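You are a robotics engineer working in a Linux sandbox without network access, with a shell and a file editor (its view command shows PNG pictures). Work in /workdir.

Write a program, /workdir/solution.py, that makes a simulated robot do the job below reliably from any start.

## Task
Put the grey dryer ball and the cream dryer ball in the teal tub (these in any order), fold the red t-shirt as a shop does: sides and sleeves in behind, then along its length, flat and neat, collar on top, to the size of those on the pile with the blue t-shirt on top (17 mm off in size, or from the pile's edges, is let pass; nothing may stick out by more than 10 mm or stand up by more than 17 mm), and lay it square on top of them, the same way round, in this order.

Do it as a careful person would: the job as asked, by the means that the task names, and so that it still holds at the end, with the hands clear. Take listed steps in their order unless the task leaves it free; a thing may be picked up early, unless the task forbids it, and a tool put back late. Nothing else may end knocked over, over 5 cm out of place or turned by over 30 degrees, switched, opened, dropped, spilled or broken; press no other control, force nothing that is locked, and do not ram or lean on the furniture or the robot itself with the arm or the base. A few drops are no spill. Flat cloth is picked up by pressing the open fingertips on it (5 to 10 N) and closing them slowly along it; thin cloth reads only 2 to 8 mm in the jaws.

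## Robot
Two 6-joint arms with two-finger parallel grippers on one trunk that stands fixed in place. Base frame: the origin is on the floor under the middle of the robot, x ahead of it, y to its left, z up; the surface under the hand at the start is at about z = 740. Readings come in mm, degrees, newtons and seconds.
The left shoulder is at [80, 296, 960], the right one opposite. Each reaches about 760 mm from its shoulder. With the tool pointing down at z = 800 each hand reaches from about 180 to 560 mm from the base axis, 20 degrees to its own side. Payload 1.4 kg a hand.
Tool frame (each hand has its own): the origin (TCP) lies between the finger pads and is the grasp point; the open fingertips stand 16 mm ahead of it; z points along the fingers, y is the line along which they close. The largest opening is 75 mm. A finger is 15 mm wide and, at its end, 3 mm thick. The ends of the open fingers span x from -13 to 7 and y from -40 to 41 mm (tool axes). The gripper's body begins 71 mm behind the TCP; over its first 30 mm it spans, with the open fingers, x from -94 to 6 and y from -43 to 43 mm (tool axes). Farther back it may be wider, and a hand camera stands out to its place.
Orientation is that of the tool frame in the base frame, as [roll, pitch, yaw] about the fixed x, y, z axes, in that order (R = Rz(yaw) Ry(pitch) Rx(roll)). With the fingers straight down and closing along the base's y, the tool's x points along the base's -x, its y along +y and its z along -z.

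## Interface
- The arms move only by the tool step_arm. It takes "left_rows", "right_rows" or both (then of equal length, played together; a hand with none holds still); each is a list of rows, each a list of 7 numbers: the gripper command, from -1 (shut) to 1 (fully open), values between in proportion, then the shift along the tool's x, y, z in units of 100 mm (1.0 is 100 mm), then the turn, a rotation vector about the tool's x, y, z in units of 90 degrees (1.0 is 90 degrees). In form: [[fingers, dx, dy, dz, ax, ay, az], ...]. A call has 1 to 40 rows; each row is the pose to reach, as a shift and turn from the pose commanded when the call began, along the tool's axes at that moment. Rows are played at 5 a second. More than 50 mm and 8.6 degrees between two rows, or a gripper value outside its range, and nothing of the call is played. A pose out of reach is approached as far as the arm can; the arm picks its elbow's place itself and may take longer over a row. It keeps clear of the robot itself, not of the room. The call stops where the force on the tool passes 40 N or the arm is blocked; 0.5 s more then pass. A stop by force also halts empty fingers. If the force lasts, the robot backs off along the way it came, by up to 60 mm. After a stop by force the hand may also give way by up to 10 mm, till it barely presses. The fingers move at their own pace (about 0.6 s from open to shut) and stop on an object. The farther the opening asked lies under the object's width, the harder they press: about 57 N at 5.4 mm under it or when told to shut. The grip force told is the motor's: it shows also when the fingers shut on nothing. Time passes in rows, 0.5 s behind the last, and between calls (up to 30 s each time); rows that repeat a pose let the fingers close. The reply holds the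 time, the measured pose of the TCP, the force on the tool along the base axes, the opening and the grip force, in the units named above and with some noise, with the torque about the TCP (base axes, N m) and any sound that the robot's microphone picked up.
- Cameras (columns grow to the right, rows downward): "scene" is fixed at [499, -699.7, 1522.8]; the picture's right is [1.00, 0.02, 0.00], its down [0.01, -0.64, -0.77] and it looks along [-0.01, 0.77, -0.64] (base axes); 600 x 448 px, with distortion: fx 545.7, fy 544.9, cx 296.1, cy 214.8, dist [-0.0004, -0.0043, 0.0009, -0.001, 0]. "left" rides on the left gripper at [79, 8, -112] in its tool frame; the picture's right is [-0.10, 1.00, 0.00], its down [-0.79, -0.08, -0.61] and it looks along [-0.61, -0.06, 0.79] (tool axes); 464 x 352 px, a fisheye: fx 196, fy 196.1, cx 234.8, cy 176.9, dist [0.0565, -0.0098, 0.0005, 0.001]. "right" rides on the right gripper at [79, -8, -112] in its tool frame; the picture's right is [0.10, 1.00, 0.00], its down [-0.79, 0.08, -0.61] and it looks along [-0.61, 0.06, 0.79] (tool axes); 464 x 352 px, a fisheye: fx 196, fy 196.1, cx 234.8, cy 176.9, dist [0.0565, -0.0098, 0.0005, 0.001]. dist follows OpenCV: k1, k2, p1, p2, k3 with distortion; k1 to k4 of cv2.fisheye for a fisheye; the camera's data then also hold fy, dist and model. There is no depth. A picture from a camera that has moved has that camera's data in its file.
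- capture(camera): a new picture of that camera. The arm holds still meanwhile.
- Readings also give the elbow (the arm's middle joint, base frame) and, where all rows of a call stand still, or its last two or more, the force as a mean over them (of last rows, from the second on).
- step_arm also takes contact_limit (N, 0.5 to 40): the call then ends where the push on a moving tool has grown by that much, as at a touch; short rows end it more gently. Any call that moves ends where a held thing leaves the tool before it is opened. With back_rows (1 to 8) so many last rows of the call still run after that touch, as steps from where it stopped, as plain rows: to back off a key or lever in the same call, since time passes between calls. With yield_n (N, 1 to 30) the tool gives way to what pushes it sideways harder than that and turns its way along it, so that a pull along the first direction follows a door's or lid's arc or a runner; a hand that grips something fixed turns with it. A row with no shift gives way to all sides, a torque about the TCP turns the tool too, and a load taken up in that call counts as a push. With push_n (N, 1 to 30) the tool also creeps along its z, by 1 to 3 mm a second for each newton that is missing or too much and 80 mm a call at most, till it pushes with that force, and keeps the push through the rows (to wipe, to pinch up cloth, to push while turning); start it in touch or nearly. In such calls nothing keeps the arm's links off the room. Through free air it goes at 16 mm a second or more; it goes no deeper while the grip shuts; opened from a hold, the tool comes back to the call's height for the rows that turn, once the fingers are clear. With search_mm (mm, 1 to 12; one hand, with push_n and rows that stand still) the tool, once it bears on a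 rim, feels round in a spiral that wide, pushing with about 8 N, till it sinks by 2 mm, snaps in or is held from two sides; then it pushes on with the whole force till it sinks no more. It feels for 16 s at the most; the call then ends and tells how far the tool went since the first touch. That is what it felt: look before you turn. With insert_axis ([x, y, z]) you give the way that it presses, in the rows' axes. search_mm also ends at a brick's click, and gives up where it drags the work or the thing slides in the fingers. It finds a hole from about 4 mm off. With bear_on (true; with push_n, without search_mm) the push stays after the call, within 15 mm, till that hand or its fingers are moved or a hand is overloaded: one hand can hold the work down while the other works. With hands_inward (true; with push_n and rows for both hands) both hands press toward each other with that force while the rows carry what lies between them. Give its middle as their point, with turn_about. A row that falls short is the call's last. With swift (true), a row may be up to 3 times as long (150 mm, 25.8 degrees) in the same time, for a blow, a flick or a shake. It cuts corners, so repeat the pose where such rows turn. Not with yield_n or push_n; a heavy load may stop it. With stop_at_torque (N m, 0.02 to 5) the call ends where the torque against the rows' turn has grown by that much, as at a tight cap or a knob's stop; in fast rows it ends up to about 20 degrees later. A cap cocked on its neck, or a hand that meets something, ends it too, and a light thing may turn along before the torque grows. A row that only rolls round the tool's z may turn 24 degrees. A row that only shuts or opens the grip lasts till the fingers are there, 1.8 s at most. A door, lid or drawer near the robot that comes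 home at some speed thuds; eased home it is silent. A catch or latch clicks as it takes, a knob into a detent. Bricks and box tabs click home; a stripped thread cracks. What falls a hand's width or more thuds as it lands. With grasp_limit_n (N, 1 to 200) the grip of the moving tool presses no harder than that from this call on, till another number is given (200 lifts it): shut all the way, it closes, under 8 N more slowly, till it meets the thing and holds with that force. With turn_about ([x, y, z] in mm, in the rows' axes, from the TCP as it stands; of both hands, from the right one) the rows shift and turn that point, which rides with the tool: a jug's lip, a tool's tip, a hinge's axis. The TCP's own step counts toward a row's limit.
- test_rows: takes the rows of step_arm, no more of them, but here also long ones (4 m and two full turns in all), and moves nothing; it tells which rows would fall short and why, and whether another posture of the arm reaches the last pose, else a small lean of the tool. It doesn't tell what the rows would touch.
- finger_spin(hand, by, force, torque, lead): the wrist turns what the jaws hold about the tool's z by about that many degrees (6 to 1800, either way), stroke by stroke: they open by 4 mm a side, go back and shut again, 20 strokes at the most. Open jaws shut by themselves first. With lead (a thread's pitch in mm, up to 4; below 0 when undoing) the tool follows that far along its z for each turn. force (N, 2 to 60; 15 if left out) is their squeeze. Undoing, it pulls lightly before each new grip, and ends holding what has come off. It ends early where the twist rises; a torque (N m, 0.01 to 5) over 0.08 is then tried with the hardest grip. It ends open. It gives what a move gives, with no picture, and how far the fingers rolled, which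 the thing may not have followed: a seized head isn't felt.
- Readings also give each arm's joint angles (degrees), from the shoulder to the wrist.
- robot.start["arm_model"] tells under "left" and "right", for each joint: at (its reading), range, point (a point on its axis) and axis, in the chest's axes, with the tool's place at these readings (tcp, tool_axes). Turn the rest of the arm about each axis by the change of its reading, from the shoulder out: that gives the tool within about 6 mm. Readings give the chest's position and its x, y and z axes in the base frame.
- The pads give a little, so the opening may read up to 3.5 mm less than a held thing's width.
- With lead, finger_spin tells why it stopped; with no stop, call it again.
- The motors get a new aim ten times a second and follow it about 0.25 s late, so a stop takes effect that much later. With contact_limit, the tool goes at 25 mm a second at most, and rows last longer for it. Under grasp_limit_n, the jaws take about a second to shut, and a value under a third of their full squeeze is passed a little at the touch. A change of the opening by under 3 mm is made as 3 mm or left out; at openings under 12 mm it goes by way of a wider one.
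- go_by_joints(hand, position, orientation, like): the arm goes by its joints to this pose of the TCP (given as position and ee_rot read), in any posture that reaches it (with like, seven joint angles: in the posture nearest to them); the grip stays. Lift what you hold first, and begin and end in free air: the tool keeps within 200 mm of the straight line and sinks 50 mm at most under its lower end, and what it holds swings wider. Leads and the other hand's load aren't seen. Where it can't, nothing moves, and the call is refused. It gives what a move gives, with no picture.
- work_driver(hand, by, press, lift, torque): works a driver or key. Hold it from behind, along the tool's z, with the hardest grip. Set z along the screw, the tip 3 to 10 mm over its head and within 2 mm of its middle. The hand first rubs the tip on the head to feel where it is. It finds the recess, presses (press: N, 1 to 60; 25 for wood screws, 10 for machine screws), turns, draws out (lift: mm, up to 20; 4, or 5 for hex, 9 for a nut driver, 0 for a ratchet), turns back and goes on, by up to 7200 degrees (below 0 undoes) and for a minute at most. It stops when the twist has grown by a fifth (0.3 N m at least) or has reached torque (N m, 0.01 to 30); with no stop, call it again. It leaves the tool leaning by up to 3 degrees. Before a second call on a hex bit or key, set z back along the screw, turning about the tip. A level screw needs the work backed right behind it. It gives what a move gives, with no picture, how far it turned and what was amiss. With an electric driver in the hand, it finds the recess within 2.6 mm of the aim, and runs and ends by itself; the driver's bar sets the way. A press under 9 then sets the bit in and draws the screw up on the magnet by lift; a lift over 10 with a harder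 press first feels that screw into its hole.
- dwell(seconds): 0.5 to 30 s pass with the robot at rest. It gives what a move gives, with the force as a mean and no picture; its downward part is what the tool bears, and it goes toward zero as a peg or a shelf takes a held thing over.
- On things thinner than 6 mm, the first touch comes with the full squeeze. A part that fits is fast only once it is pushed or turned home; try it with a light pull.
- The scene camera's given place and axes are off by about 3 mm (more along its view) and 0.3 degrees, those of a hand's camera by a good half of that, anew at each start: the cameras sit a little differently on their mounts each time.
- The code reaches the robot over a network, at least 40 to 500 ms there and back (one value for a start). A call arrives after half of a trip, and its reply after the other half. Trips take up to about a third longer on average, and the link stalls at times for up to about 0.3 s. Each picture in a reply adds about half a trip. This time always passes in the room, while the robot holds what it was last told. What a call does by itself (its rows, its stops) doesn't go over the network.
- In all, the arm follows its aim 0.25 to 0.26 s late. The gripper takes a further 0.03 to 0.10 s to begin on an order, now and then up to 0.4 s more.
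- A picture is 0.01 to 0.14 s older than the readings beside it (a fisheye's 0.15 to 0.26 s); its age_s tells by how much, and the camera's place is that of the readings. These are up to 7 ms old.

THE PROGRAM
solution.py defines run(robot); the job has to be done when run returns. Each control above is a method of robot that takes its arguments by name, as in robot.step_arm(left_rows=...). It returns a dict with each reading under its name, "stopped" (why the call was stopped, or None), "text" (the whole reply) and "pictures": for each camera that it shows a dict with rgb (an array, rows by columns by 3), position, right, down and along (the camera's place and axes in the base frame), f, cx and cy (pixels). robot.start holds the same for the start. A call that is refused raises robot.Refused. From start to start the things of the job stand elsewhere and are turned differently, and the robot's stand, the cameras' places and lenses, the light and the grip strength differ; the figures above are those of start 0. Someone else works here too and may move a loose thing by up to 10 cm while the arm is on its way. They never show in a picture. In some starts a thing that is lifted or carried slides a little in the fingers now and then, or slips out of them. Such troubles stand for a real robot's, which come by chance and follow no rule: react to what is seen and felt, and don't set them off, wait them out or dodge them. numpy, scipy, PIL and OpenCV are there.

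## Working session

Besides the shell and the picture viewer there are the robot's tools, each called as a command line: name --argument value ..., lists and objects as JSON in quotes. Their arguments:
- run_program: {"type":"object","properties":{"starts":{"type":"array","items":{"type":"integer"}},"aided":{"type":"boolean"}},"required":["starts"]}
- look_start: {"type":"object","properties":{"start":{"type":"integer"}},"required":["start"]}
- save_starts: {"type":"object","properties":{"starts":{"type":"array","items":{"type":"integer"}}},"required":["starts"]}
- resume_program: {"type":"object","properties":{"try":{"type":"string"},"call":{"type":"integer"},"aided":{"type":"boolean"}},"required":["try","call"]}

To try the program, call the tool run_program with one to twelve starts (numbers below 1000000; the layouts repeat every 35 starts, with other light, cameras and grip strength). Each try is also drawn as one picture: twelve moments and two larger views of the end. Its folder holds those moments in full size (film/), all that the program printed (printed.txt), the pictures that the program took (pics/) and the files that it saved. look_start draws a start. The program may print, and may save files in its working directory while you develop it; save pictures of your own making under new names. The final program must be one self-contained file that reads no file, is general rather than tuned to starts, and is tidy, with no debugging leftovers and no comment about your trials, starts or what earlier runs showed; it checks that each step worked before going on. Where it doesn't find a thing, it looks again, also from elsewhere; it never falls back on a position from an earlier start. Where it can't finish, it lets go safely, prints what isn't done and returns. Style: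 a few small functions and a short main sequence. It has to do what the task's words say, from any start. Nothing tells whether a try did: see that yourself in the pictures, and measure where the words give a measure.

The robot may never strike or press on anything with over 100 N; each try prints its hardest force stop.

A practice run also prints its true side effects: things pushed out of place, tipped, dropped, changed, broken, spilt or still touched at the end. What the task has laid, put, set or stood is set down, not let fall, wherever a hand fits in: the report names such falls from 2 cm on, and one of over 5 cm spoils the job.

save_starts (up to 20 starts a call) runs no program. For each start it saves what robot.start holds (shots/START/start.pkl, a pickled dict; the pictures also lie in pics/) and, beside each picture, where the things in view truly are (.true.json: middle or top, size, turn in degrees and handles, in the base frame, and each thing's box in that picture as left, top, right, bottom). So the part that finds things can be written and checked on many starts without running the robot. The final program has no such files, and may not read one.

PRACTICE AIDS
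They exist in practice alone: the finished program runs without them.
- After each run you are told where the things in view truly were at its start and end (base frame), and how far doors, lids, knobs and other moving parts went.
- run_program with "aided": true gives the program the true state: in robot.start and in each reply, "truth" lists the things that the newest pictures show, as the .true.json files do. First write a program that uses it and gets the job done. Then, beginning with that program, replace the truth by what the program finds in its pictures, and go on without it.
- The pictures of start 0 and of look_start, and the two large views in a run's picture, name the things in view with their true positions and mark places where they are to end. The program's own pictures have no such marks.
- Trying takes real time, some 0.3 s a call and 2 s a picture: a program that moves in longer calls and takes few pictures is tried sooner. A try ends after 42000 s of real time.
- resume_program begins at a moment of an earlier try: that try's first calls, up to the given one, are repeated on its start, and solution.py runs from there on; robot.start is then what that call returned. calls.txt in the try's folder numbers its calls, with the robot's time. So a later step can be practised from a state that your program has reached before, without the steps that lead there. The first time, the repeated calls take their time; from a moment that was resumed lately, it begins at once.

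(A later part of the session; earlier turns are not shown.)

```bash
cd /workdir && cat src/c_arm.py src/d_cal.py
```

```text
# ---------------------------------------------------------------- arms

STIFFNESS = np.array([80, 80, 80, 10, 10, 10.0])    # of the joints, N m per radian
FRICTION = np.array([0.1, 0.5, 0.33, 0.3, 0, 0.3])  # degrees by which each joint trails its order
PARK = {hand: (np.array([270.0, 450 * side, 960]), attitude(25 * side)) for hand, side in SIDE.items()}


def sag(q):
    return np.array([0, 0, 0, 0.8 * np.cos(np.radians(q[1] + q[2] + q[3] - 90)), 0, 0])


class Arm:
    """One arm's readings and its calibration: joint offsets, a shift, and its camera's shift and turn."""

    def __init__(self, hand, reply):
        self.hand, self.fix, self.slack, self.opening = hand, np.zeros(15), np.zeros(6), 75.0
        self.read(reply)
        self.settle()
        self.astray = False

    def read(self, reply):
        R = Rotation.from_euler("xyz", reply[self.hand + "_ee_rot"], degrees=True).as_matrix()
        self.reading = np.array(reply[self.hand + "_position"]) + R @ TIP, R
        self.q, self.width = solve(self.hand, *self.reading), reply[self.hand + "_width"]
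        self.force = np.array(reply[self.hand + "_wrist_force"])  # dev

    def settle(self):
        """Take the place where the arm stands as its order and aim."""
        self.order, self.aim = chain(self.hand, self.q + FRICTION * self.slack)[:2], self.pose(self.q, self.fix)

    def pose(self, q, fix):
        tip, R = chain(self.hand, q + fix[:6] + sag(q))[:2]
        return tip + fix[6:9], R

    def tip(self):
        return self.pose(self.q, self.fix)[0]

    def motors(self, tip, R):
        q = solve(self.hand, tip - self.fix[6:9], R) - self.fix[:6]
        return q - sag(q)

    def leeway(self, tip, R):
        """Degrees to the nearest end of a joint's safe range; below zero beyond it."""
        q = self.motors(tip, R)
        return min(q[2] - 35, 172 - q[2], 85 - abs(q[3]), 85 - abs(q[4]), 115 - abs(q[5]))

    def reaches(self, tip, R, spare=0):
        return self.leeway(tip, R) >= spare

    def clears_trunk(self, tip, R):
        """Whether the camera stays off the trunk's plate while the fingertips press down."""
        tip, R = chain(self.hand, self.motors(tip - 20 * UP, R))[:2]
        x, _, z = tip + R @ CAMERA
        return np.hypot(max(x - 156, 0), max(z - 855, 0)) > 34

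    def reaching(self, p, yaw=None, toward=None, least=0, spare=4):
        """The most upright attitude in which the fingertips reach a point, leant by least where the trunk allows."""
        leans = [*range(least, 58, 2), *range(least - 2, -1, -2)]
        choices = [attitude(bearing(self.hand, p) if yaw is None else yaw, lean, toward) for lean in leans]
        return max(choices, key=lambda R: min(self.leeway(p, R), spare) - 20 * (not self.clears_trunk(p, R)))

    def reachable(self, p, R):
        """A pose near to the given one, at its height, that is clear of the trunk and within the joints' ranges."""
        p = np.array([max(p[0], min(270, p[0] + p[2] - 790)), p[1], p[2]])
        for _ in range(60):
            if self.motors(p, R)[2] < 48:
                p = p - 6 * heading(bearing(self.hand, p))
        limit = np.array([180, 180, 180, 80, 80, 108])
        return self.pose(np.clip(self.motors(p, R), -limit, limit), self.fix)

    def camera(self, picture, fix):
        """A picture of this hand's camera with the camera's calibrated place."""
        (tip, R), (tip0, R0) = self.pose(picture["q"], fix), chain(self.hand, picture["q"])[:2]
        return dict(picture, position=tip + R @ (R0.T @ (picture["position"] - tip0) + fix[9:12]),
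                    axes=picture["axes"] @ (R @ rotvec(fix[12:15]) @ R0.T).T)

    def orders(self, path):
        """What to order so that the fingertips follow a path and push with the forces that it names."""
        last, orders = self.motors(*self.aim), [(*self.order, self.opening)]
        for tip, R, opening, *force in path:
            q = self.motors(tip, R)
            if not self.reaches(tip, R, -5): log("  OUT OF RANGE", self.hand, tip, q)  # dev
            self.slack, last = np.clip(self.slack + (q - last) / 0.3, -1, 1), q
            if force:
                tip, _, points, axes = chain(self.hand, q)
                q = q + np.degrees(np.cross(axes, tip - points) @ force[0] / 1000 / STIFFNESS)
            orders.append((*chain(self.hand, q + FRICTION * self.slack)[:2], opening))
        return orders

    def rows(self, orders):
        p0, R0 = self.order
        return [[float(np.clip(opening / 37.5 - 1, -1, 1)), *map(float, R0.T @ (p - R @ TIP - p0 + R0 @ TIP) / 100),
                 *map(float, angles(R0.T @ R) / 90)] for p, R, opening in orders]


def row_count(a, b):
    return int(max(np.linalg.norm(b[0] - b[1] @ TIP - a[0] + a[1] @ TIP) / 49.5,
                   np.linalg.norm(angles(a[1].T @ b[1])) / 8.3)) + 1


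class Rig:
    """Both arms, moved along paths of (fingertip place, attitude, opening[, force])."""

    def __init__(self, robot):
        self.robot = robot
        self.arm = {hand: Arm(hand, robot.start) for hand in SIDE}

    def at(self, hand):
        return (*self.arm[hand].aim, self.arm[hand].opening)

    def play(self, paths, **options):
        """Play the hands' paths together; False if that was stopped or fell short."""
        n = max(map(len, paths.values()))
        coarse = {hand: self.arm[hand].orders(path + path[-1:] * (n - len(path))) for hand, path in paths.items()}
        parts = [max(row_count(v[i], v[i + 1]) for v in coarse.values()) for i in range(n)]
        fine = {hand: [(*between(v[i], v[i + 1], (k + 1) / parts[i]), v[i + 1][2]) for i in range(n) for k in range(parts[i])]
                for hand, v in coarse.items()}
        for i in range(0, sum(parts), 40):
            reply = self.robot.step_arm(**{hand + "_rows": self.arm[hand].rows(v[i:i + 40]) for hand, v in fine.items()}, **options)
            for arm in self.arm.values():
                arm.read(reply)
            for hand, v in fine.items():
                *self.arm[hand].order, self.arm[hand].opening = v[i:i + 40][-1]
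                self.arm[hand].aim = paths[hand][-1][:2]
            trace(self, reply, paths)  # dev
            if reply["stopped"] or "short by" in reply["text"]:
                for hand in paths:
                    self.arm[hand].slack *= not reply["stopped"]     # a stop makes the reading the order
                    self.arm[hand].settle()
                    self.arm[hand].astray = True
                return False
        return True

    def passed(self, paths):
        """How many steps of their paths the hands have made."""
        return 1 + int(np.argmin([sum(np.linalg.norm(path[:i + 1][-1][0] - self.arm[hand].tip()) for hand, path in paths.items())
                                  for i in range(max(map(len, paths.values())))]))

    def carry(self, paths, least):
        """Play paths, going on after a stop; False once jaws have closed to less than least."""
        for _ in range(3):
            arrived = self.play(paths)
            if min(self.arm[hand].width for hand in paths) < least:
                return False
            if arrived:
                break
            paths = {hand: path[self.passed(paths):] or path[-1:] for hand, path in paths.items()}
        return True

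    def go(self, hand, tip=None, R=None, opening=None, step=40.0, **options):
        return self.play({hand: glide(self.at(hand), tip, R, opening, step)}, **options)

    def travel(self, hand, tip, R, opening=None, height=835):
        """Bring a hand to a pose in free air by a way above all that stands on the table."""
        arm = self.arm[hand]
        for _ in range(3):
            path = [self.at(hand)]
            if np.linalg.norm((tip - path[0][0])[:2]) > 40 or np.linalg.norm(angles(R.T @ path[0][1])) > 40:
                if path[0][0][2] < height - 10:
                    path += glide(path[-1], *arm.reachable(point(path[0][0], height), path[0][1]))
                path += swing(hand, path[-1], *arm.reachable(point(tip, max(tip[2], height)), R), opening)
            arrived = self.play({hand: path[1:] + glide(path[-1], tip, R, opening)})
            if arrived and not arm.astray:
                return True
            if arrived:     # after a stop the order is only known again once the arm rests in free air
                arm.settle()
                arm.astray = False
        return False

    def park(self, *hands):
        for hand in hands:
            if np.linalg.norm(self.at(hand)[0] - PARK[hand][0]) > 20:
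                self.travel(hand, *PARK[hand])

    def gather(self, goals, opening):
        """Bring hands to their poses one after the other."""
        self.park(*list(goals)[1:])
        for hand, (tip, R) in goals.items():
            self.travel(hand, tip, R, opening)

    def look(self, camera, calibrated=True):
        reply = self.robot.capture(camera=camera)
        picture = develop(reply["pictures"][camera])
        if camera in SIDE:
            arm = self.arm[camera]
            picture["q"] = arm.q
            picture["whole"] = np.clip(picture["rgb"] * 160, 0, 255).astype(np.uint8)  # dev
            hide_gripper(picture, *arm.reading, arm.width, arm.width > arm.opening + 30)
            if calibrated:
                picture = arm.camera(picture, arm.fix)
        keep(self, camera, picture, reply)  # dev
        return picture

    def look_down(self, centre, hand=None, yaw=None, z=930):
        """A picture from above a place, taken by the nearer hand."""
        hand = hand or nearer(centre)
        self.park(HAND[-SIDE[hand]])
        self.travel(hand, *self.arm[hand].reachable(point(centre, z), attitude(bearing(hand, centre) if yaw is None else yaw)), 75)
        return self.look(hand)


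def nearer(p):
    return "left" if p[1] > 0 else "right"



# ---------------------------------------------------------------- the flat shirt, and calibration on it

# Half of the shirt's outline, along from the hem and across from the middle.
HALF = np.array([[0, 166.5], [263.5, 166.5], [249.5, 205], [338, 262], [348.5, 252.5], [399.5, 165.5],
                 [437, 73.6], [443, 63], [451.5, 54], [440.5, 34], [436, 9]])
FOLDED_HALF = np.vstack([[[0, 87], [429, 93]], HALF[6:]])
PILE, PILE_TOP = (229.0, 189.0), TABLE + 42
PILE_HALF = np.array([[-113, 76], [-100, 84], [0, 88], [77, 91], [91, 60], [103, 48], [93, 12]])
TUB, TUB_TOP = (160.0, 100.0), TABLE + 45
SURVEY = [((300, 200, 930), 0, 0), ((450, 190, 830), 0, -60), ((540, 120, 830), 28, 0), ((540, -20, 830), 40, 0),
          ((400, 20, 830), 15, 70), ((270, -120, 830), 10, 60), ((320, 40, 830), 35, 0), ((330, 330, 880), 5, -70)]
SEARCH = [(350, 150), (500, 300), (330, 400), (450, 520), (480, 100)]


def outline(*folded):
    """The shirt's rim with these sides (1 left, -1 right) folded in."""
    return mirrored(*(FOLDED_HALF if side in folded else HALF for side in (1, -1)))


def views(rig, first):
    """Pictures of the whole table: the scene camera's, then each hand's from several places."""
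    rig.park(*SIDE)
    yield rig.look("scene")
    for hand in (first, HAND[-SIDE[first]]):
        for x, y in SEARCH:
            yield rig.look_down((x, y * SIDE[hand]), hand, z=970)


def sightings(rig, colour, model, z, hand, near):
    """Where a thing may be: first where it is expected, then wherever a picture of the table shows it."""
    if near is not None:
        yield near
    for picture in views(rig, hand):
        frame = find_shape(picture, colour, model, z, np.array([480, 0, 0 if near is None else near[2]]), 700)
        if frame is not None:
            yield frame


def locate(rig, what, colour, model, top, hand, near):
    """The frame of a thing, measured from right above it."""
    for frame in sightings(rig, colour, model, top - 12, hand, near):
        for _ in range(3):
            guess, frame = frame, find_shape(rig.look_down(frame, hand, -90, z=900), colour, model, top, frame, 260)
            if frame is None:
                break
            if np.linalg.norm((frame - guess)[:2]) < 35:
                return frame
    raise Trouble(f"the {what} was not found")


def find_pile(rig, near=None):
    return locate(rig, "pile", "blue", mirrored(PILE_HALF, PILE_HALF), PILE_TOP - 6, "right", near)


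def find_tub(rig, near=None):
    tub = locate(rig, "teal tub", "teal", oblong(*TUB), TUB_TOP, "left", near)
    return np.array([*tub[:2], (tub[2] + 90) % 180 - 90])


def find_flat_shirt(*pictures):
    edge = np.vstack([border(picture, "red", (480, 0), 480, TABLE + 3) for picture in pictures])
    if len(edge) < 100:
        return None
    low, high = np.percentile(edge[:, :2], [1, 99], axis=0)
    frame, support = max((fit(edge, outline(), [high[0] - 450, y, 0]) for y in (low[1] + 262, high[1] - 262)), key=lambda f: f[1])
    log("  flat", frame, support)  # dev
    return frame if support > 450 else None


def match_rim(picture, frame):
    """Points of the flat shirt's outline that a picture shows, with their pixels and the border's normals there."""
    edge = border(picture, "red", place(frame, [225, 0]), 340, TABLE + 3)
    if len(edge) < 100:
        return None
    near, partners = pair(edge, outline(), fit(edge, outline(), frame, (60, 40, 25, 18))[0], 18)
    edge = edge[near]
    pixels = project(picture, point(edge, TABLE + 3))
    along = project(picture, point(edge[:, :2] + edge[:, [3, 2]] * [1, -1], TABLE + 3)) - pixels
    return partners, pixels, unit(along)[:, ::-1] * [1, -1]


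def survey(rig):
    """Each hand's pictures of the flat shirt from many postures."""
    shots = []
    for hand, side in SIDE.items():
        for p, lean, roll in SURVEY:
            p = np.array(p, float) * [1, side, 1]
            rig.go(hand, p, attitude(bearing(hand, p) + roll * side, lean, bearing(hand, p)))
            shots.append((rig.arm[hand], rig.look(hand, calibrated=False)))
        rig.park(hand)
    return shots


def calibrate(rig):
    """Find each arm's joint and camera errors from its own pictures of the flat shirt; returns the shirt's frame."""
    for most in (200, 400):
        overviews = [rig.look("scene")]
        rig.park(*SIDE)
        overviews.append(rig.look("scene"))
        shots = survey(rig)
        frames = (find_flat_shirt(*pictures) for pictures in [overviews] + [[picture] for _, picture in shots])
        frame = next((frame for frame in frames if frame is not None), None)
        if frame is not None:
            frame, misfit = adjust(rig, shots, frame)
            if misfit < most:
                return frame
    raise Trouble("the red t-shirt was not found lying flat")


def adjust(rig, shots, seen):
    """Set the arms' calibrations so that all pictures agree on the shirt; returns its frame and the misfit left."""
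    spread = np.array([1, 1, 1, 3, 2.5, 2.5, 6, 6, 6, 1.2, 1.2, 1.2, 0.25, 0.25, 0.25] * 2 + [10, 10, 0.3])
    v = np.zeros(33)

    def fix(v, arm):
        return v[:15] if arm.hand == "left" else v[15:30]

    def misfit(v):
        gaps, priors = [], v.copy()
        for arm, picture, (partners, pixels, normals) in matches:
            shown = project(arm.camera(picture, fix(v, arm)), place(seen + v[30:], partners[:, :2], TABLE + 3))
            gaps.append(((shown - pixels) * normals).sum(1))
        for arm in rig.arm.values():
            home = solve(arm.hand, [300, 300 * SIDE[arm.hand], 940], attitude())
            fix(priors, arm)[6:9] = arm.pose(home, fix(v, arm))[0] - chain(arm.hand, home)[0]
        gaps = [np.sign(g) * np.sqrt(np.log1p(g * g / scale ** 2) * 12 / len(g)) * scale for g in gaps]
        return np.concatenate(gaps + [priors / spread])

    for scale in (6, 3, 1.5):
        matches = [(arm, picture, match_rim(arm.camera(picture, fix(v, arm)), seen + v[30:])) for arm, picture in shots]
        matches = [(arm, picture, [part[::3] for part in m]) for arm, picture, m in matches if m and len(m[0]) > 90]
        result = least_squares(misfit, v, x_scale=spread, max_nfev=10)
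        v = result.x
        log("cal", len(matches), round(result.cost, 1), v[:15], v[15:30], v[30:])  # dev
    for arm in rig.arm.values():
        arm.fix = fix(v, arm)
        arm.aim = arm.pose(solve(arm.hand, *arm.order) - FRICTION * arm.slack, arm.fix)
    return seen + v[30:], result.cost + 50 * max(0, len(shots) - 3 - len(matches))
```

```bash
cd /workdir && cat src/e_ball.py src/g_run.py
```

```text
# ---------------------------------------------------------------- the dryer balls

DEEP = 8        # how far the fingertips reach past a ball's middle


def room(p, tub, pile):
    return np.minimum(gap(p, tub, TUB), gap(p, pile, PILE))


def ball_attitude(arm, p, tub, pile):
    """An attitude for taking a ball that keeps the open hand off the tub, the pile and the trunk."""
    def merit(option):
        roll, R = option
        clearance = min(room(p + R[:, 1] * w, tub, pile) for w in (-55, 55))
        nearest = min((p + R @ [x, y, -75])[0] for x in (-94, 6) for y in (-62, 62))
        return min(clearance, 25) - abs(roll) / 6 - 100 * (not arm.reaches(p + R[:, 2] * DEEP, R)) + 3 * min(0, nearest - 165)

    spare = np.clip((650 - radius(arm.hand, p)) / 4, 3, 12)
    return max(((roll, arm.reaching(p + 45 * UP, bearing(arm.hand, p) + roll, spare=spare)) for roll in range(-75, 76, 25)), key=merit)[1]


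def take_ball(rig, hand, p, tub, pile):
    """Take the ball that lies at about p; False if there is none or it is not in the jaws."""
    rig.park(HAND[-SIDE[hand]])
    for _ in range(4):
        R = ball_attitude(rig.arm[hand], p, tub, pile)
        rig.travel(hand, p - R[:, 2] * 25 + 30 * UP, R, 75)
        picture = rig.look(hand)
        expected, p = p, find_ball(picture, p, 135, lambda at: gap(at, tub, TUB) > 0)
        if p is None:
            return False
        if np.linalg.norm(p - expected) < 15:
            break
    if (tint(sample(picture, lattice(p, 40, 40, TABLE)), "red") > 0).any():
        p = p + unit(picture["position"] - p) * 4 + 2 * UP
    path = glide(rig.at(hand), p - R[:, 2] * 30) + glide((p - R[:, 2] * 30, R, 75), p + R[:, 2] * DEEP, step=14)
    if rig.play({hand: path + path[-1:]}):
        rig.play({hand: [(*rig.at(hand)[:2], 0)] * 7}, grasp_limit_n=25)
    if 38 < rig.arm[hand].width < 60:
        return True
    release_ball(rig, hand, 75)
    return False


def release_ball(rig, hand, opening):
    p, R, _ = rig.at(hand)
    rig.play({hand: [(p, R, opening)] * 3 + glide((p, R, opening), p - R[:, 2] * 30 + 40 * UP, step=20)}, grasp_limit_n=200)


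def carry_ball(rig, hand, goal, R, tub, pile):
    """Carry the ball, as low as the things on the table allow, to above a place; False if it was lost."""
    tip, R0, _ = rig.at(hand)
    start = (tip - R0[:, 2] * DEEP, R0, 0)
    path = [(point(p, TABLE + BALL + 36 + 24 * np.clip((95 - room(p, tub, pile)) / 30, 0, 1)) + Rp[:, 2] * DEEP, Rp, 0)
            for p, Rp, _ in [start] + glide(start, goal, R, step=24)]
    return rig.carry({hand: glide(rig.at(hand), path[0][0], step=15) + path[1:]}, 35)


def set_ball_down(rig, hand, goal, R):
    above = glide(rig.at(hand), point(goal + R[:, 2] * DEEP, rig.at(hand)[0][2]), R, step=15)
    rig.play({hand: above + glide(above[-1], goal + R[:, 2] * DEEP, step=12)})
    release_ball(rig, hand, 63)


def fetch_ball(rig, relay, tub, pile, least):
    """Get a ball from the table into the left hand; the right hand first brings it to relay where that is needed."""
    for picture in views(rig, "right"):
        p = find_ball(picture, (480, 0), 650, lambda at: room(at, tub, pile) > 10, least)
        if p is not None and radius("left", p) > max(590, radius("right", p)):
            if not take_ball(rig, "right", p, tub, pile):
                continue
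            R = rig.arm["right"].reaching(relay + 60 * UP)
            if not carry_ball(rig, "right", relay, R, tub, pile):
                release_ball(rig, "right", 75)
                return False
            set_ball_down(rig, "right", relay, R)
            p = point(relay, TABLE + BALL)
        if p is not None and take_ball(rig, "left", p, tub, pile):
            return True
    return False


def put_in_tub(rig, along, tub, pile):
    """Set the ball in the left hand down in the tub, so far along from its middle."""
    for _ in range(3):
        goal = place(tub, [along, 0], TABLE + BALL + 7)
        R = rig.arm["left"].reaching(goal + 60 * UP, tub[2])
        if not carry_ball(rig, "left", goal, R, tub, pile):
            return release_ball(rig, "left", 75)
        seen = find_shape(rig.look("left"), "teal", oblong(*TUB), TUB_TOP, tub, 220)
        expected, tub = tub, tub if seen is None else np.array([*seen[:2], (seen[2] + 90) % 180 - 90])
        if np.linalg.norm((tub - expected)[:2]) < 15:
            break
    set_ball_down(rig, "left", place(tub, [along, 0], goal[2]), R)


def balls_in_tub(picture, tub):
    balls = []
    for _ in range(2):
        p = find_ball(picture, tub, 90, lambda at: np.all(
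            [gap(at, tub, TUB) < -12] + [np.linalg.norm(at - ball, axis=-1) > 42 for ball in balls], axis=0))
        if p is not None:
            balls.append(p)
    return balls


def stow_balls(rig, shirt, pile):
    """Put both balls in the tub and return the tub's frame."""
    tub, relay = None, np.array([420, 0.6 * shirt[1], TABLE + BALL + 6])
    for least in (0.62, 0.62, 0.62, 0.58, 0.54, 0.5, 0.5):
        tub = find_tub(rig, tub)
        inside = balls_in_tub(rig.look("left"), tub)
        if len(inside) == 2:
            return tub
        if fetch_ball(rig, relay, tub, pile, least):
            put_in_tub(rig, -42 if inside and local(tub, inside[0])[0] > 0 else 42, tub, pile)
    raise Trouble("the two balls are not both in the tub")


# ---------------------------------------------------------------- the job

def withdraw(rig):
    """Set down and let go whatever a hand still holds, and move both hands clear."""
    for hand, arm in rig.arm.items():
        if arm.opening < 10:
            rig.go(hand, point(arm.aim[0], TABLE + 8), step=10, contact_limit=8)
            p, R, _ = rig.at(hand)
            rig.play({hand: [(p, R, 60)] * 3 + [(p + 40 * UP, R, 60)]}, grasp_limit_n=200)
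    for _ in range(2):      # one hand may be in the other's way at first
        rig.park(*SIDE)


def run(robot):
    rig = Rig(robot)
    to_do = ["the dryer balls in the tub", "the shirt's sides folded in", "the shirt folded along its length", "the shirt square on the pile"]
    try:
        shirt = calibrate(rig)
        pile = find_pile(rig)
        choose(shirt, pile, rig)  # dev
        tub = stow_balls(rig, shirt, pile)
        to_do.pop(0)
        stage("flat")  # dev
        strip = fold_sides(rig, shirt)
        to_do.pop(0)
        stage("centre")  # dev
        packet, size = fold_length(rig, strip, shirt[0], tub, pile)
        to_do.pop(0)
        stage("behind")  # dev
        lay_on_pile(rig, packet, size, pile)
        stage("end")  # dev
        rig.travel("right", *rig.arm["right"].reachable(place(pile, [70, 240], 790), attitude(-45, 45)), 75); rig.look("right")  # dev
    except (Trouble, robot.Refused) as trouble:
        print(f"Stopped because {trouble}. Not done: {'; '.join(to_do)}.")
        log("TROUBLE", trouble)  # dev
    withdraw(rig)
    report(rig)  # dev
```

```bash
cd /workdir && cat src/f_fold.py
```

```text
# ---------------------------------------------------------------- handling cloth

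def find_shirt(rig, folded, near, hand=None):
    """The frame and the border of the shirt, with these sides folded in, measured from above."""
    z = TABLE + 3 + 2 * len(folded)
    for guess in sightings(rig, "red", outline(*folded), z, "right", near):
        centre = place(guess, [225, 0])
        looker = hand or nearer(centre)
        yaw = 0 if abs(guess[2] % 180 - 90) < 45 else -SIDE[looker] * 90
        edge = border(rig.look_down(centre, looker, yaw), "red", centre, 330, z)
        frame, support = best_fit(edge, outline(*folded), guess)
        log("  cloth", frame, support)  # dev
        report(rig, False)  # dev
        if support > 450 and abs(frame[2] - near[2]) < 35:
            return frame, edge
    raise Trouble("the red t-shirt does not lie as it should")


def measure_packet(rig, near, floor=TABLE):
    """The frame and the size of the folded shirt, measured from above."""
    for guess in sightings(rig, "red", oblong(*PILE) + [PILE[0] / 2, 0, 0, 0], floor + 16, "right", near):
        centre = place(guess, [110, 0])
        picture = rig.look_down(centre, "right", -90 if radius("right", centre) > 480 or floor > TABLE else 90)
        found = find_packet(picture, np.array([*guess[:2], near[2]]), floor + 16)
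        report(rig, False)  # dev
        if found and abs(found[1] - PILE).max() < 45:
            return found
    raise Trouble("the folded shirt has not the size of those on the pile")


def slide(rig, frames, presses, force, floor=TABLE):
    """Press open fingertips on the cloth and slide it through a row of frames.

    presses: hand -> (place in the frame, yaw of the hand in the frame, its least lean)."""
    steps, paths = [frames[0]], {}
    for a, b in zip(frames, frames[1:]):
        n = int(max(np.linalg.norm((b - a)[:2]) / 26, abs(b[2] - a[2]) / 7.5)) + 1
        steps += [a + (b - a) * (i + 1) / n for i in range(n)]
    for hand, (uw, yaw, lean) in presses.items():
        places = np.array([place(frame, uw, floor + 3) for frame in steps])
        ways = np.diff(places, axis=0, prepend=places[:1])
        path = [(p, rig.arm[hand].reaching(p + (25 if lean else 60) * UP, frame[2] + yaw, least=lean), 75,
                 force * (0.35 * way / (np.linalg.norm(way) + 2) - UP)) for p, way, frame in zip(places, ways, steps)]
        (p, R, *_), (q, S, *_) = path[0], path[-1]
        before, after = (at + [0, SIDE[hand] * np.clip(60 - SIDE[hand] * at[1], 0, 70) * (len(presses) - 1), 72] for at in (p, q))
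        paths[hand] = [(before, R, 75), (p + 42 * UP, R, 75), (p + 18 * UP, R, 75), (p + 5 * UP, R, 75), (p, R, 75, -force / 2 * UP),
                       *path, path[-1], (q, S, 75, -force / 2 * UP), (q + 16 * UP, S, 75), (q + 44 * UP, S, 75), (after, S, 75)]
    rig.park(*(hand for hand in SIDE if hand not in paths))
    rig.gather({hand: path[0][:2] for hand, path in paths.items()}, 75)
    rig.play({hand: path[1:] for hand, path in paths.items()})


def slide_shirt(rig, folded, frame, goal):
    """Slide the shirt to a frame with both hands on the side that leads; returns what find_shirt then sees."""
    way = unit(local(frame, goal))
    lead = 1 if way[1] > 0 else -1
    spots = [[u + 30 * way[0], way[1] * (52 if lead in folded else 110)] for u in (70, 345)][::1 if abs(frame[2]) < 90 else -1]
    halfway = place((frame + goal) / 2, spots[1])
    far = nearer(halfway)
    slide(rig, [frame, goal], {far: (spots[1], bearing(far, halfway) - goal[2], 30),
                               HAND[-SIDE[far]]: (spots[0], 72 * SIDE[far] - goal[2], 30)}, 4.5)
    return find_shirt(rig, folded, goal, far)


def move_shirt(rig, folded, frame, goal):
    """Bring the shirt to a frame, in several goes if need be; returns where it has got to."""
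    for near_enough in (10, 32, 32):
        if np.linalg.norm((goal - frame) * [1, 1, 3]) > near_enough:
            frame = slide_shirt(rig, folded, frame, np.array(goal, float))[0]
    return frame


def pinch(rig, model, frame, grips, opening, z, force=5.0, hover=45, reach=70, tilt=0, floor=TABLE):
    """Pinch the cloth's edge. grips: hand -> (place on the edge, bearing outward, attitude).

    Returns for each hand where, in the frame, the cloth in its jaws lay."""
    def middle(hand, frame):
        return place(frame, grips[hand][0], floor + 1) + heading(grips[hand][1]) * (6 - opening / 2)

    def tilted(hand, most):
        """The grip's attitude with the outer finger lowered, as far as the reach allows."""
        choices = [rotvec(heading(grips[hand][1] + 90) * k) @ grips[hand][2] for k in range(most, -1, -1)]
        return next((R for R in choices if rig.arm[hand].motors(middle(hand, frame) + 30 * UP, R)[2] > 32), choices[-1])

    held = {}
    for attempt, thinnest in enumerate((1.5, 1.3, 0.9, 0.9)):
        Rs = {hand: tilted(hand, tilt + 3 * attempt) for hand in grips if hand not in held}
        height, push = hover - 14 * len(held), -(force + 1.5 * attempt) * UP
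        rig.gather({hand: (middle(hand, frame) + height * UP, R) for hand, R in Rs.items()}, opening)
        frames, paths, spots = {}, {}, {}
        for hand, R in Rs.items():
            edge = border(rig.look(hand), "red", place(frame, grips[hand][0]), reach, z)
            seen, support = fit(edge, model, frame, (30, 18, 10, 6), stiff=1)
            frames[hand] = seen if support > 50 and rig.arm[hand].motors(middle(hand, seen) + 30 * UP, R)[2] > 24 else frame
            log("  local", hand, middle(hand, seen) - middle(hand, frame), support, "tilt", angles(R @ grips[hand][2].T), frames[hand] is seen)  # dev
            p = middle(hand, frames[hand])
            paths[hand] = [(p + h * UP, R, opening) for h in (height / 2 + 14, 16, 5)] + [(p, R, opening, push * k) for k in (0.4, 1)]
        rig.play(paths)
        for hand, R in Rs.items():
            p, out = point(rig.arm[hand].tip(), floor + 1), heading(grips[hand][1])
            spots[hand] = local(frames[hand], p - out * opening / 2)
            paths[hand] = [(p - out * opening / 2 * t, R, opening * (1 - t), push - 2 * out) for t in (0.25, 0.5, 0.75, 1, 1)]
        rig.play(paths)
        held.update({hand: spots[hand] for hand in Rs if rig.arm[hand].width > thinnest})
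        log("  held", held)  # dev
        if len(held) == len(grips):
            return held
        rig.play({hand: [state[:3] for state in paths[hand][2::-1]] for hand in Rs if hand not in held})
    raise Trouble("the cloth could not be pinched")


# ---------------------------------------------------------------- folding the sides in

def arch(y, span):
    """The height of a flap's edge, y before its fold line, that lay span from it."""
    return 15 + 0.9 * (span - np.hypot(y, 12) + 12 * abs(y) / span)


def let_go(state, away, rise):
    """Open the jaws, draw them off the cloth's edge and lift them."""
    p, R, _ = state
    path = [(p, R, 24)] * 2 + glide((p, R, 24), p + away + 10 * UP, step=12)
    for way in rise:
        path += glide(path[-1], path[-1][0] + way, step=30)
    return path


def fold_over(rig, frame, side, model, spots):
    """Pinch a side of the shirt at these spots (hand -> place on its edge) and lay it over the fold line."""
    far, out, grips, paths = HAND[side], heading(frame[2] + 91 * side), {}, {}
    for hand, uw in spots.items():
        arm, p = rig.arm[hand], place(frame, uw)
        lean = next((lean for lean in range(-8, -24, -2) if arm.clears_trunk(p, attitude(frame[2], lean))), -24)
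        R = arm.reaching(p + 45 * UP, frame[2], spare=12) if hand == far else attitude(frame[2], lean)
        grips[hand] = uw, frame[2] + 90 * side, R
    held = pinch(rig, model, frame, grips, 30, TABLE + 3, tilt=2)
    spans = {hand: max(10, side * w - np.interp(u, [17, 335], [V["near_line"], V["far_line"]])) for hand, (u, w) in held.items()}
    longest = max(spans.values())
    n = int(longest / 8) + 2
    for hand, span in spans.items():
        start, R0 = point(rig.arm[hand].tip(), TABLE + 1), grips[hand][2]
        end = start - out * 2 * span
        if hand == far:
            R1, pace = rig.arm[far].reaching(end - out * 16 + 45 * UP, frame[2], bearing(far, end), spare=6), 1.7
            leave = -16 * out, [10 * out + 40 * UP]
        else:       # this hand leans aside and backs away to let the other pass
            R1, pace = rotvec(heading(frame[2]) * 35 * side) @ R0, 3.3
            leave = -20 * out, [50 * UP - 30 * out, [30, 0, 50] - 130 * out]
        paths[hand] = []
        for t in np.arange(1, n + 1) / n:
            y = np.clip(longest * (1 - 2 * t), -span, span)
            paths[hand].append((start + out * (y - span) + UP * arch(y, span), between((0, R0), (0, R1), min(1, pace * t))[1], 0))
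            if y == -span:
                break
        paths[hand] += let_go(paths[hand][-1], *leave)
    sabotage(paths, "side", side)  # dev
    rig.carry(paths, -1)
    rig.park(HAND[-side])


def stray_spot(edge, frame, side):
    """Where to take cloth that lies outside a folded side, the sleeve before the hem; None if there is none."""
    u, w = local(frame, edge).T
    for zone, slant in (((200, 480), 0), ((-30, 200), 0.3)):
        stray = (side * w > 112) & (u > zone[0]) & (u < zone[1])
        log("  stray", zone, stray.sum(), np.sort(side * w[(u > zone[0]) & (u < zone[1])])[-12:][:1])  # dev
        if stray.sum() > 12:
            i = np.argmax(np.where(stray, side * w - slant * u, -np.inf))
            return [max(u[i], 16), w[i]]
    return None


def fold_side(rig, frame, side, folded):
    """Fold a side in by its sleeve's tip and its hem's corner, then whatever of it still lies outside."""
    model, spots = outline(*folded), {HAND[side]: [337, side * 260], HAND[-side]: [16, side * 166.5]}
    for _ in range(4):
        fold_over(rig, frame, side, model, spots)
        frame, edge = find_shirt(rig, folded + [side], frame, HAND[side])
        spot = stray_spot(edge, frame, side)
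        if spot:
            centre = place(frame, [max(spot[0], 100), side * 100])
            edge = border(rig.look_down(centre, nearer(centre), -90 * side), "red", centre, 250, TABLE + 4)
            spot = stray_spot(edge, frame, side)
        if not spot:
            return frame
        model, spots = local_border(frame, edge), {HAND[side if spot[0] > 200 else -side]: spot}
    raise Trouble("a side of the shirt does not stay folded in")


def fold_sides(rig, frame):
    """Fold both sides in, each after sliding the shirt to where the hands reach it; returns the strip's frame."""
    frame = find_shirt(rig, [], frame)[0]
    side, x = 1 if frame[1] < 0 else -1, max(234, frame[0] - 40)
    stage("side 1")  # dev
    frame = fold_side(rig, move_shirt(rig, [], frame, [x, -side * max(52, abs(frame[1]) - 10), 0]), side, [])
    stage("side 2")  # dev
    return fold_side(rig, move_shirt(rig, [side], frame, [x, side * 52, 0]), -side, [side])


# ---------------------------------------------------------------- folding it along its length

def turn_round(rig, frame, goal, tub, pile):
    """Turn the strip half round about its middle, clear of the tub and the pile, with a hand on each end."""
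    y = max(np.arange(-150, 151, 5), key=lambda y: min(room([frame[0] + 220, y], tub, pile), 255) - abs(y - frame[1]) / 1000)
    start, end = shifted(move_shirt(rig, [1, -1], frame, [max(234, frame[0]), y, 0]), 220), shifted(goal, 220)
    stage("turn")  # dev
    way = 1 if start[1] > 0 else -1
    end[2] = 185 * way
    spots = {HAND[way]: [338, way * 32], HAND[-way]: [75, -way * 32]}
    for part in range(3):
        frames = [shifted(start + (end - start) * [t, max(0, 3 * t - 2), t], -220) for t in np.linspace(part, part + 1, 9) / 3]
        presses = {}
        for hand, uw in sorted(spots.items(), key=lambda spot: -place(frames[4], spot[1])[0]):
            p = place(frames[4], uw)
            presses[hand] = uw, (bearing(hand, p) if p[0] > 390 else -95 * SIDE[hand]) - frames[4][2], 26
        slide(rig, frames, presses, 6)
    return find_shirt(rig, [1, -1], goal, HAND[-way])


def camera_clear(tip, R, tub, pile):
    camera = tip + R @ CAMERA
    return camera[2] > TABLE + (69 if room(camera, tub, pile) < 28 else 42)


def landing_attitude(arm, p, facing, tub, pile):
    """An attitude for laying a shoulder down at p, with the jaws as nearly square to the fold as the reach allows."""
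    for slant in range(V["slant"], 19, -4):
        R = arm.reaching(p, facing - SIDE[arm.hand] * slant, least=36)
        if arm.reaches(p, R, 4) and R[2, 2] < -0.74 and camera_clear(p, R, tub, pile):
            break
    log("  slant", arm.hand, slant, np.degrees(np.arccos(-R[2, 2])).round())  # dev
    return R


def roll_over(rig, strip, edge, tub, pile):
    """Lift the strip's shoulders, which point at the robot, draw it straight and roll them over onto its hem.

    Returns the folded shirt's frame; or None, with the strip laid flat again, if a shoulder slipped."""
    hem = fit(edge[local(strip, edge)[:, 0] < 210], outline(1, -1), strip, (25, 14, 8))[0]
    facing, grips, paths = strip[2] - 180, {}, {}
    for hand, side in SIDE.items():
        corner, leans = [431, -side * 86], [attitude(facing - side * 116, lean) for lean in (38, 35, 32)]
        R = next((R for R in leans if camera_clear(place(strip, corner), R, tub, pile)), leans[-1])
        grips[hand] = corner, facing + side * 154, R
    held = pinch(rig, outline(1, -1), strip, grips, V["bite"], TABLE + 5, hover=70)
    back = max(0, min(arm.tip()[0] for arm in rig.arm.values()) - V["back_x"])
    log("  hem", hem, "strip", strip, "back", back)  # dev
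    hem = shifted(hem, back + 0.4 * V["cap"])       # lifting, too, draws the hem nearer
    sweep = heading(hem[2] - 180) * V["sweep"]
    for hand, side in SIDE.items():
        (u, w), R0 = held[hand], grips[hand][2]
        first, end = place(strip, [u + back, w - side * V["spread"]]), place(hem, [2 * V["line"] - u, w - side * V["spread"]])
        R1 = landing_attitude(rig.arm[hand], end + sweep + 40 * UP, hem[2] - 180, tub, pile)
        start = point(rig.arm[hand].tip(), TABLE + 1)
        paths[hand] = [(start + (first + V["cap"] * UP - start) * t, R0, 0) for t in (0.12, 0.3, 0.5, 0.7, 0.87, 1)]
        for t in np.arange(1, 19) / 18:
            height = min(V["cap"], V["land"] + 0.8 * np.linalg.norm(end - first) * (1 - t))
            paths[hand].append((first + (end - first) * t + height * UP, between((0, R0), (0, R1), min(1, t / 0.8))[1], 0))
    sabotage(paths, "length", 0)  # dev
    if rig.carry(paths, 0.6) or rig.passed(paths) > 21:
        steps = ((0.4, 0, 23), (0.8, 0, 46), (1, 6, 46), (1, 25, 46), (0, 60, 46))
        rig.play({hand: [(path[-1][0] + sweep * k + up * UP, path[-1][1], opening) for k, up, opening in steps] for hand, path in paths.items()})
        return shifted(hem, V["line"] - 12, 0, -180)
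    for hand, path in {hand: path[:rig.passed(paths)] for hand, path in paths.items()}.items():
        paths[hand] = path[:4:-1] + glide(path[:6][-1], point(path[:6][-1][0], TABLE + 15), step=20)
        paths[hand] += let_go(paths[hand][-1], 0 * UP, [60 * UP])
    rig.carry(paths, -1)
    return None


def fold_length(rig, strip, edge_x, tub, pile):
    """Turn the strip so that its collar points at the robot and fold it; returns the folded shirt's frame and size."""
    goal = np.array([max(668, edge_x + 412), np.clip(0, pile[1] + 300, tub[1] - 275), 180])
    strip, edge = turn_round(rig, strip, goal, tub, pile)
    for _ in range(3):
        for _ in range(2):
            if not -12 < strip[0] - goal[0] < 32 or abs(strip[1] - goal[1]) > 40 or abs(strip[2] - 180) > 10:
                strip, edge = slide_shirt(rig, [1, -1], strip, goal)
        stage("length")  # dev
        packet = roll_over(rig, strip, edge, tub, pile)
        if packet is not None:
            return measure_packet(rig, packet)
        strip, edge = slide_shirt(rig, [1, -1], find_shirt(rig, [1, -1], shifted(strip, 70))[0], goal)
    raise Trouble("the shirt's shoulders keep slipping")


# ---------------------------------------------------------------- laying it on the pile

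def offset(packet, goal):
    """How far the folded shirt's middle is from its goal, along and across, and by how much it is turned."""
    return np.array([*local(shifted(goal, 110), shifted(packet, 110)), (packet[2] - goal[2] + 180) % 360 - 180])


def bring_behind(rig, packet, size, pile):
    """Slide the folded shirt to just behind the pile; returns its frame and size there."""
    goal = shifted(pile, PILE[0] / 2 + 32)
    for _ in range(3):
        if (abs(offset(packet, goal)) > [14, 8, 4]).any():
            start, end = shifted(packet, 110), shifted(goal, 110)
            start[2] = end[2] + offset(packet, goal)[2]
            beside = min(local(end, start)[1], 225)
            slide(rig, [start] + [shifted(end, 0, beside)] * bool(beside > 60) + [end], {"right": ([0, 0], 0, 0)}, 6)
            packet, size = measure_packet(rig, goal)
            log("  OFF", offset(packet, goal))  # dev
    return packet, size


def draw_onto(rig, packet, size, pile, goal):
    """Take the middle of the fold and draw the shirt over the pile's far edge to its goal; False if it slipped."""
    hand, opening, floor = "right", 36, PILE_TOP if gap(packet, pile, PILE) < 0 else TABLE
    R = rig.arm[hand].reaching(place(packet, [opening - 7, 0], floor + 45), packet[2] - 90, packet[2], least=6)
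    u, w = pinch(rig, oblong(*size) + [size[0] / 2, 0, 0, 0], packet, {hand: ([0, 0], packet[2] + 180, R)},
                 opening, floor + 14, 5.5, reach=130, floor=floor)[hand]
    u0, u1 = local(goal, rig.arm[hand].tip())[0], max(u - 6, 197 - goal[0])
    lean = np.clip(0.7 * (place(goal, [u1, 0])[0] - 240), -32, 0)
    path = [rig.at(hand)]
    for u, z, tilt in ((u0 - 10, 28, 12), (u0 - 40, 53, 6), (min(u0 - 40, u1 + 90), 53, lean / 3), (u1 + 14, 43, lean), (u1, 22, lean)):
        path += glide(path[-1], place(goal, [max(u, u1), w], PILE_TOP + z), attitude(goal[2] - 90 + V["twist"], tilt, goal[2]), step=28)
    pull = heading(goal[2] + 180)
    held = rig.carry({hand: [(p, R, 0, pull * np.clip((u0 - local(goal, p)[0]) / 200, 0, 1)) for p, R, _ in path[1:]]}, 0.6)
    p, R, _ = rig.at(hand)
    rig.play({hand: [(p - R[:, 2] * out + up * UP, R, 28) for out, up in ((0, 3), (0, 6), (20, 8), (45, 25))]})
    return held


def lay_on_pile(rig, packet, size, pile):
    """Get the folded shirt onto the pile and slide it square."""
    pile = find_pile(rig, pile)
    packet, size = bring_behind(rig, packet, size, pile)
    goal = shifted(pile, max(-3 - size[0] / 2, 168 - pile[0]))
    log("  PILE", pile, "goal", goal)  # dev
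    for _ in range(3):
        stage("draw")  # dev
        held = draw_onto(rig, packet, size, pile, goal)
        packet, size = measure_packet(rig, goal if held else shifted(goal, local(goal, rig.at("right")[0])[0] - 28), PILE_TOP)
        log("  OFF", offset(packet, goal))  # dev
        if offset(packet, goal)[0] < 40:
            break
    stage("square")  # dev
    for near_enough in V["near_enough"]:
        if (abs(offset(packet, goal)) > near_enough).any():
            start, end = shifted(packet, V["press_u"]), shifted(goal, V["press_u"])
            slide(rig, [start, end], {"right": ([0, 0], V["press_yaw"], 0)}, V["press"], PILE_TOP + 3)
            packet, size = measure_packet(rig, goal, PILE_TOP)
            log("  OFF", offset(packet, goal))  # dev
    if (abs(offset(packet, goal)) > [17, 17, 8]).any() or abs(size - PILE).max() > 20:
        raise Trouble("the folded shirt does not match the pile's edges")
```

```bash
cd /workdir && ls runs | tail -14 && cat tmp/s5.py && cat tmp/s4.py && cat tmp/s6.py && cat dev/vw.py && ls runs/015_start177 runs/015_start177/* | head -120
```

```text
014_start173
014_start174
015_start177
015_start178
015_start179
015_start180
015_start183
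015_start184
015_start187
015_start188
015_start190
015_start191
015_start196
015_start201
"""Per start (no truth): strip before the length fold, packet on the table, packet on the pile."""
import sys, re, numpy as np
sys.path.insert(0,'/workdir/dev')
from vw import *
run, starts = sys.argv[1], sys.argv[2].split(',')
def vec(s): return np.array([float(v) for v in s.split()])
ims=[]
for s in starts:
    P = pics(f'{run}_start{s}'); row=[]; L = open(f'/workdir/runs/{run}_start{s}/log.txt').read()
    cl = [vec(m) for m in re.findall(r'cloth \[([^\]]*)\]', L)]; pk = [vec(m) for m in re.findall(r'packet \[([^\]]*)\]', L)]
    pile = [vec(m) for m in re.findall(r'PILE \[([^\]]*)\]', L)]
    c=[p for p in P if p['tag']=='find_shirt']
    if c: row.append(top(c[-1],G['place'](cl[-1],[225,0]),255,125,746,0.6,f"{s}"))
    c=list(zip([p for p in P if p['tag']=='measure_packet'], pk))
    for p, f in c[:1]+c[1:][-1:]:
        on = p['stage'] in ('draw', 'square'); polys = [G['place'](pile[-1], G['oblong'](229,189)[:, :2])] if on else []
        row.append(top(p,G['place'](f,[110,0]),153,135,800 if on else 758,1.0,f"{p['stage']}",polys=polys))
    if row: ims.append(np.hstack([r[:305] for r in row]))
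sheet(ims,2)
"""Per start: strip before the length fold, packet on the table, packet on the pile."""
import sys, numpy as np
sys.path.insert(0,'/workdir/dev')
from vw import *
run, starts = sys.argv[1], sys.argv[2].split(',')
ims=[]
for s in starts:
    P = pics(f'{run}_start{s}'); row=[]
    c=[p for p in P if p['tag']=='find_shirt']
    if c:
        p=c[-1]; t=shirt(p); row.append(top(p,t['centre'],255,125,746,0.6,f"{s} {t['top_z']:.0f}"))
    c=[p for p in P if p['tag']=='measure_packet']
    for p in c[:1]+c[1:][-1:]:
        t=shirt(p); polys=[]; on = t['centre'][2] > 775
        if on:
            b = p['truth']['folded blue t-shirt']; polys=[G['place'](np.array([*b['centre'][:2], b['yaw']+90]), G['oblong'](229,189))]
        row.append(top(p,t['centre'],153,135,800 if on else 758,1.0,f"{p['stage']} {t['top_z']:.0f}",polys=polys))
    if row: ims.append(np.hstack([r[:305] for r in row]))
sheet(ims,2)
import sys, re, numpy as np
sys.path.insert(0,'/workdir/dev')
from vw import *
ims=[]
for spec in sys.argv[1:]:
    run, ns = spec.split(':'); P = {p['n']: p for p in pics(run)}
    for n in ns.split(','):
        p = P[int(n)]; im = p['whole'] if 'whole' in p else p['u8']
        im = np.clip(im.astype(float) * 1.25, 0, 255).astype(np.uint8)
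        im = cv2.resize(im[70:300, 110:360], None, fx=1.8, fy=1.8, interpolation=cv2.INTER_CUBIC)
        cv2.putText(im, f"{run} {n} {p['camera']}", (3, 15), 0, 0.55, (255, 255, 0), 2); ims.append(im)
sheet(ims, 3)
"""Viewing of the pictures kept by a run."""
import sys, glob, pickle, re, numpy as np, cv2
sys.path.insert(0, '/workdir')
G = {}
for f in ('a_geo', 'b_see', 'c_arm', 'd_cal', 'e_ball', 'f_fold'): exec(open(f'/workdir/src/{f}.py').read(), G)
G['log'] = lambda *a: None
def pics(run):
    out = []
    for f in sorted(glob.glob(f'/workdir/runs/{run}/p[0-9]*.pkl')):
        p = pickle.load(open(f, 'rb')); p['n'] = int(f[-7:-4]); p['u8'] = p['rgb']; p['rgb'] = p['rgb'].astype(np.float32) / 160; out.append(p)
    return out
def pick(P, stage=None, tag=None, camera=None):
    return [p for p in P if (stage is None or p['stage'] == stage) and (tag is None or p['tag'] == tag) and (camera is None or p['camera'] == camera)]
def top(p, c, rx, ry, z, s=1.0, label='', marks=(), polys=()):
    xs = c[0] + rx - np.arange(int(2 * rx * s)) / s; ys = c[1] + ry - np.arange(int(2 * ry * s)) / s
    g = G['point'](np.stack(np.meshgrid(xs, ys, indexing='ij'), -1), z)
    im = np.clip(G['sample'](p, g) * 200, 0, 255).astype(np.uint8).copy()
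    px = lambda m: (int(round((c[1] + ry - m[1]) * s)), int(round((c[0] + rx - m[0]) * s)))
    for m in marks: cv2.circle(im, px(m), 2, (0, 255, 0), -1)
    for poly in polys: cv2.polylines(im, [np.array([px(m[:2]) for m in poly])], True, (0, 255, 255), 1)
    cv2.putText(im, label, (3, 13), 0, 0.45, (0, 0, 0), 3); cv2.putText(im, label, (3, 13), 0, 0.45, (255, 255, 0), 1)
    return im
def raw(p, label='', s=1.0, box=None):
    im = np.clip(p['rgb'] * 200, 0, 255).astype(np.uint8)
    if box: im = im[box[1]:box[3], box[0]:box[2]]
    im = cv2.resize(im, None, fx=s, fy=s, interpolation=cv2.INTER_CUBIC)
    cv2.putText(im, label, (3, 13), 0, 0.45, (0, 0, 0), 3); cv2.putText(im, label, (3, 13), 0, 0.45, (255, 255, 0), 1)
    return im
def sheet(ims, cols, name='/workdir/v/a.png'):
    h = max(i.shape[0] for i in ims); w = max(i.shape[1] for i in ims); rows = -(-len(ims) // cols)
    S = np.zeros((rows * (h + 2), cols * (w + 2), 3), np.uint8)
    for k, i in enumerate(ims): S[k // cols * (h + 2):, k % cols * (w + 2):][:i.shape[0], :i.shape[1]] = i
    cv2.imwrite(name, S[..., ::-1]); print(name, S.shape)
def shirt(p): return p['truth']['red t-shirt']
runs/015_start177/calls.txt
runs/015_start177/film.png
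runs/015_start177/log.txt
runs/015_start177/p001.pkl
runs/015_start177/p002.pkl
runs/015_start177/p003.pkl
runs/015_start177/p004.pkl
runs/015_start177/p005.pkl
runs/015_start177/p006.pkl
runs/015_start177/p007.pkl
runs/015_start177/p008.pkl
runs/015_start177/p009.pkl
runs/015_start177/p010.pkl
runs/015_start177/p011.pkl
runs/015_start177/p012.pkl
runs/015_start177/p013.pkl
runs/015_start177/p014.pkl
runs/015_start177/p015.pkl
runs/015_start177/p016.pkl
runs/015_start177/p017.pkl
runs/015_start177/p018.pkl
runs/015_start177/p019.pkl
runs/015_start177/p020.pkl
runs/015_start177/p021.pkl
runs/015_start177/p022.pkl
runs/015_start177/p023.pkl
runs/015_start177/p024.pkl
runs/015_start177/p025.pkl
runs/015_start177/p026.pkl
runs/015_start177/p027.pkl
runs/015_start177/p028.pkl
runs/015_start177/p029.pkl
runs/015_start177/p030.pkl
runs/015_start177/p031.pkl
runs/015_start177/p032.pkl
runs/015_start177/p033.pkl
runs/015_start177/p034.pkl
runs/015_start177/p035.pkl
runs/015_start177/p036.pkl
runs/015_start177/p037.pkl
runs/015_start177/p038.pkl
runs/015_start177/p039.pkl
runs/015_start177/p040.pkl
runs/015_start177/p041.pkl
runs/015_start177/p042.pkl
runs/015_start177/p043.pkl
runs/015_start177/p044.pkl
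runs/015_start177/p045.pkl
runs/015_start177/p046.pkl
runs/015_start177/p047.pkl
runs/015_start177/p048.pkl
runs/015_start177/p049.pkl
runs/015_start177/p050.pkl
runs/015_start177/p051.pkl
runs/015_start177/p052.pkl
runs/015_start177/p053.pkl
runs/015_start177/p054.pkl
runs/015_start177/p055.pkl
runs/015_start177/p056.pkl
runs/015_start177/printed.txt
runs/015_start177/solution.py

runs/015_start177:
calls.txt
film
film.png
log.txt
p001.pkl
p002.pkl
p003.pkl
p004.pkl
p005.pkl
p006.pkl
p007.pkl
p008.pkl
p009.pkl
p010.pkl
p011.pkl
p012.pkl
p013.pkl
p014.pkl
p015.pkl
p016.pkl
p017.pkl
p018.pkl
p019.pkl
p020.pkl
p021.pkl
p022.pkl
p023.pkl
p024.pkl
p025.pkl
p026.pkl
p027.pkl
p028.pkl
p029.pkl
p030.pkl
p031.pkl
p032.pkl
p033.pkl
p034.pkl
p035.pkl
p036.pkl
p037.pkl
p038.pkl
p039.pkl
p040.pkl
p041.pkl
p042.pkl
p043.pkl
p044.pkl
p045.pkl
p046.pkl
p047.pkl
p048.pkl
p049.pkl
p050.pkl
p051.pkl
p052.pkl
p053.pkl
```

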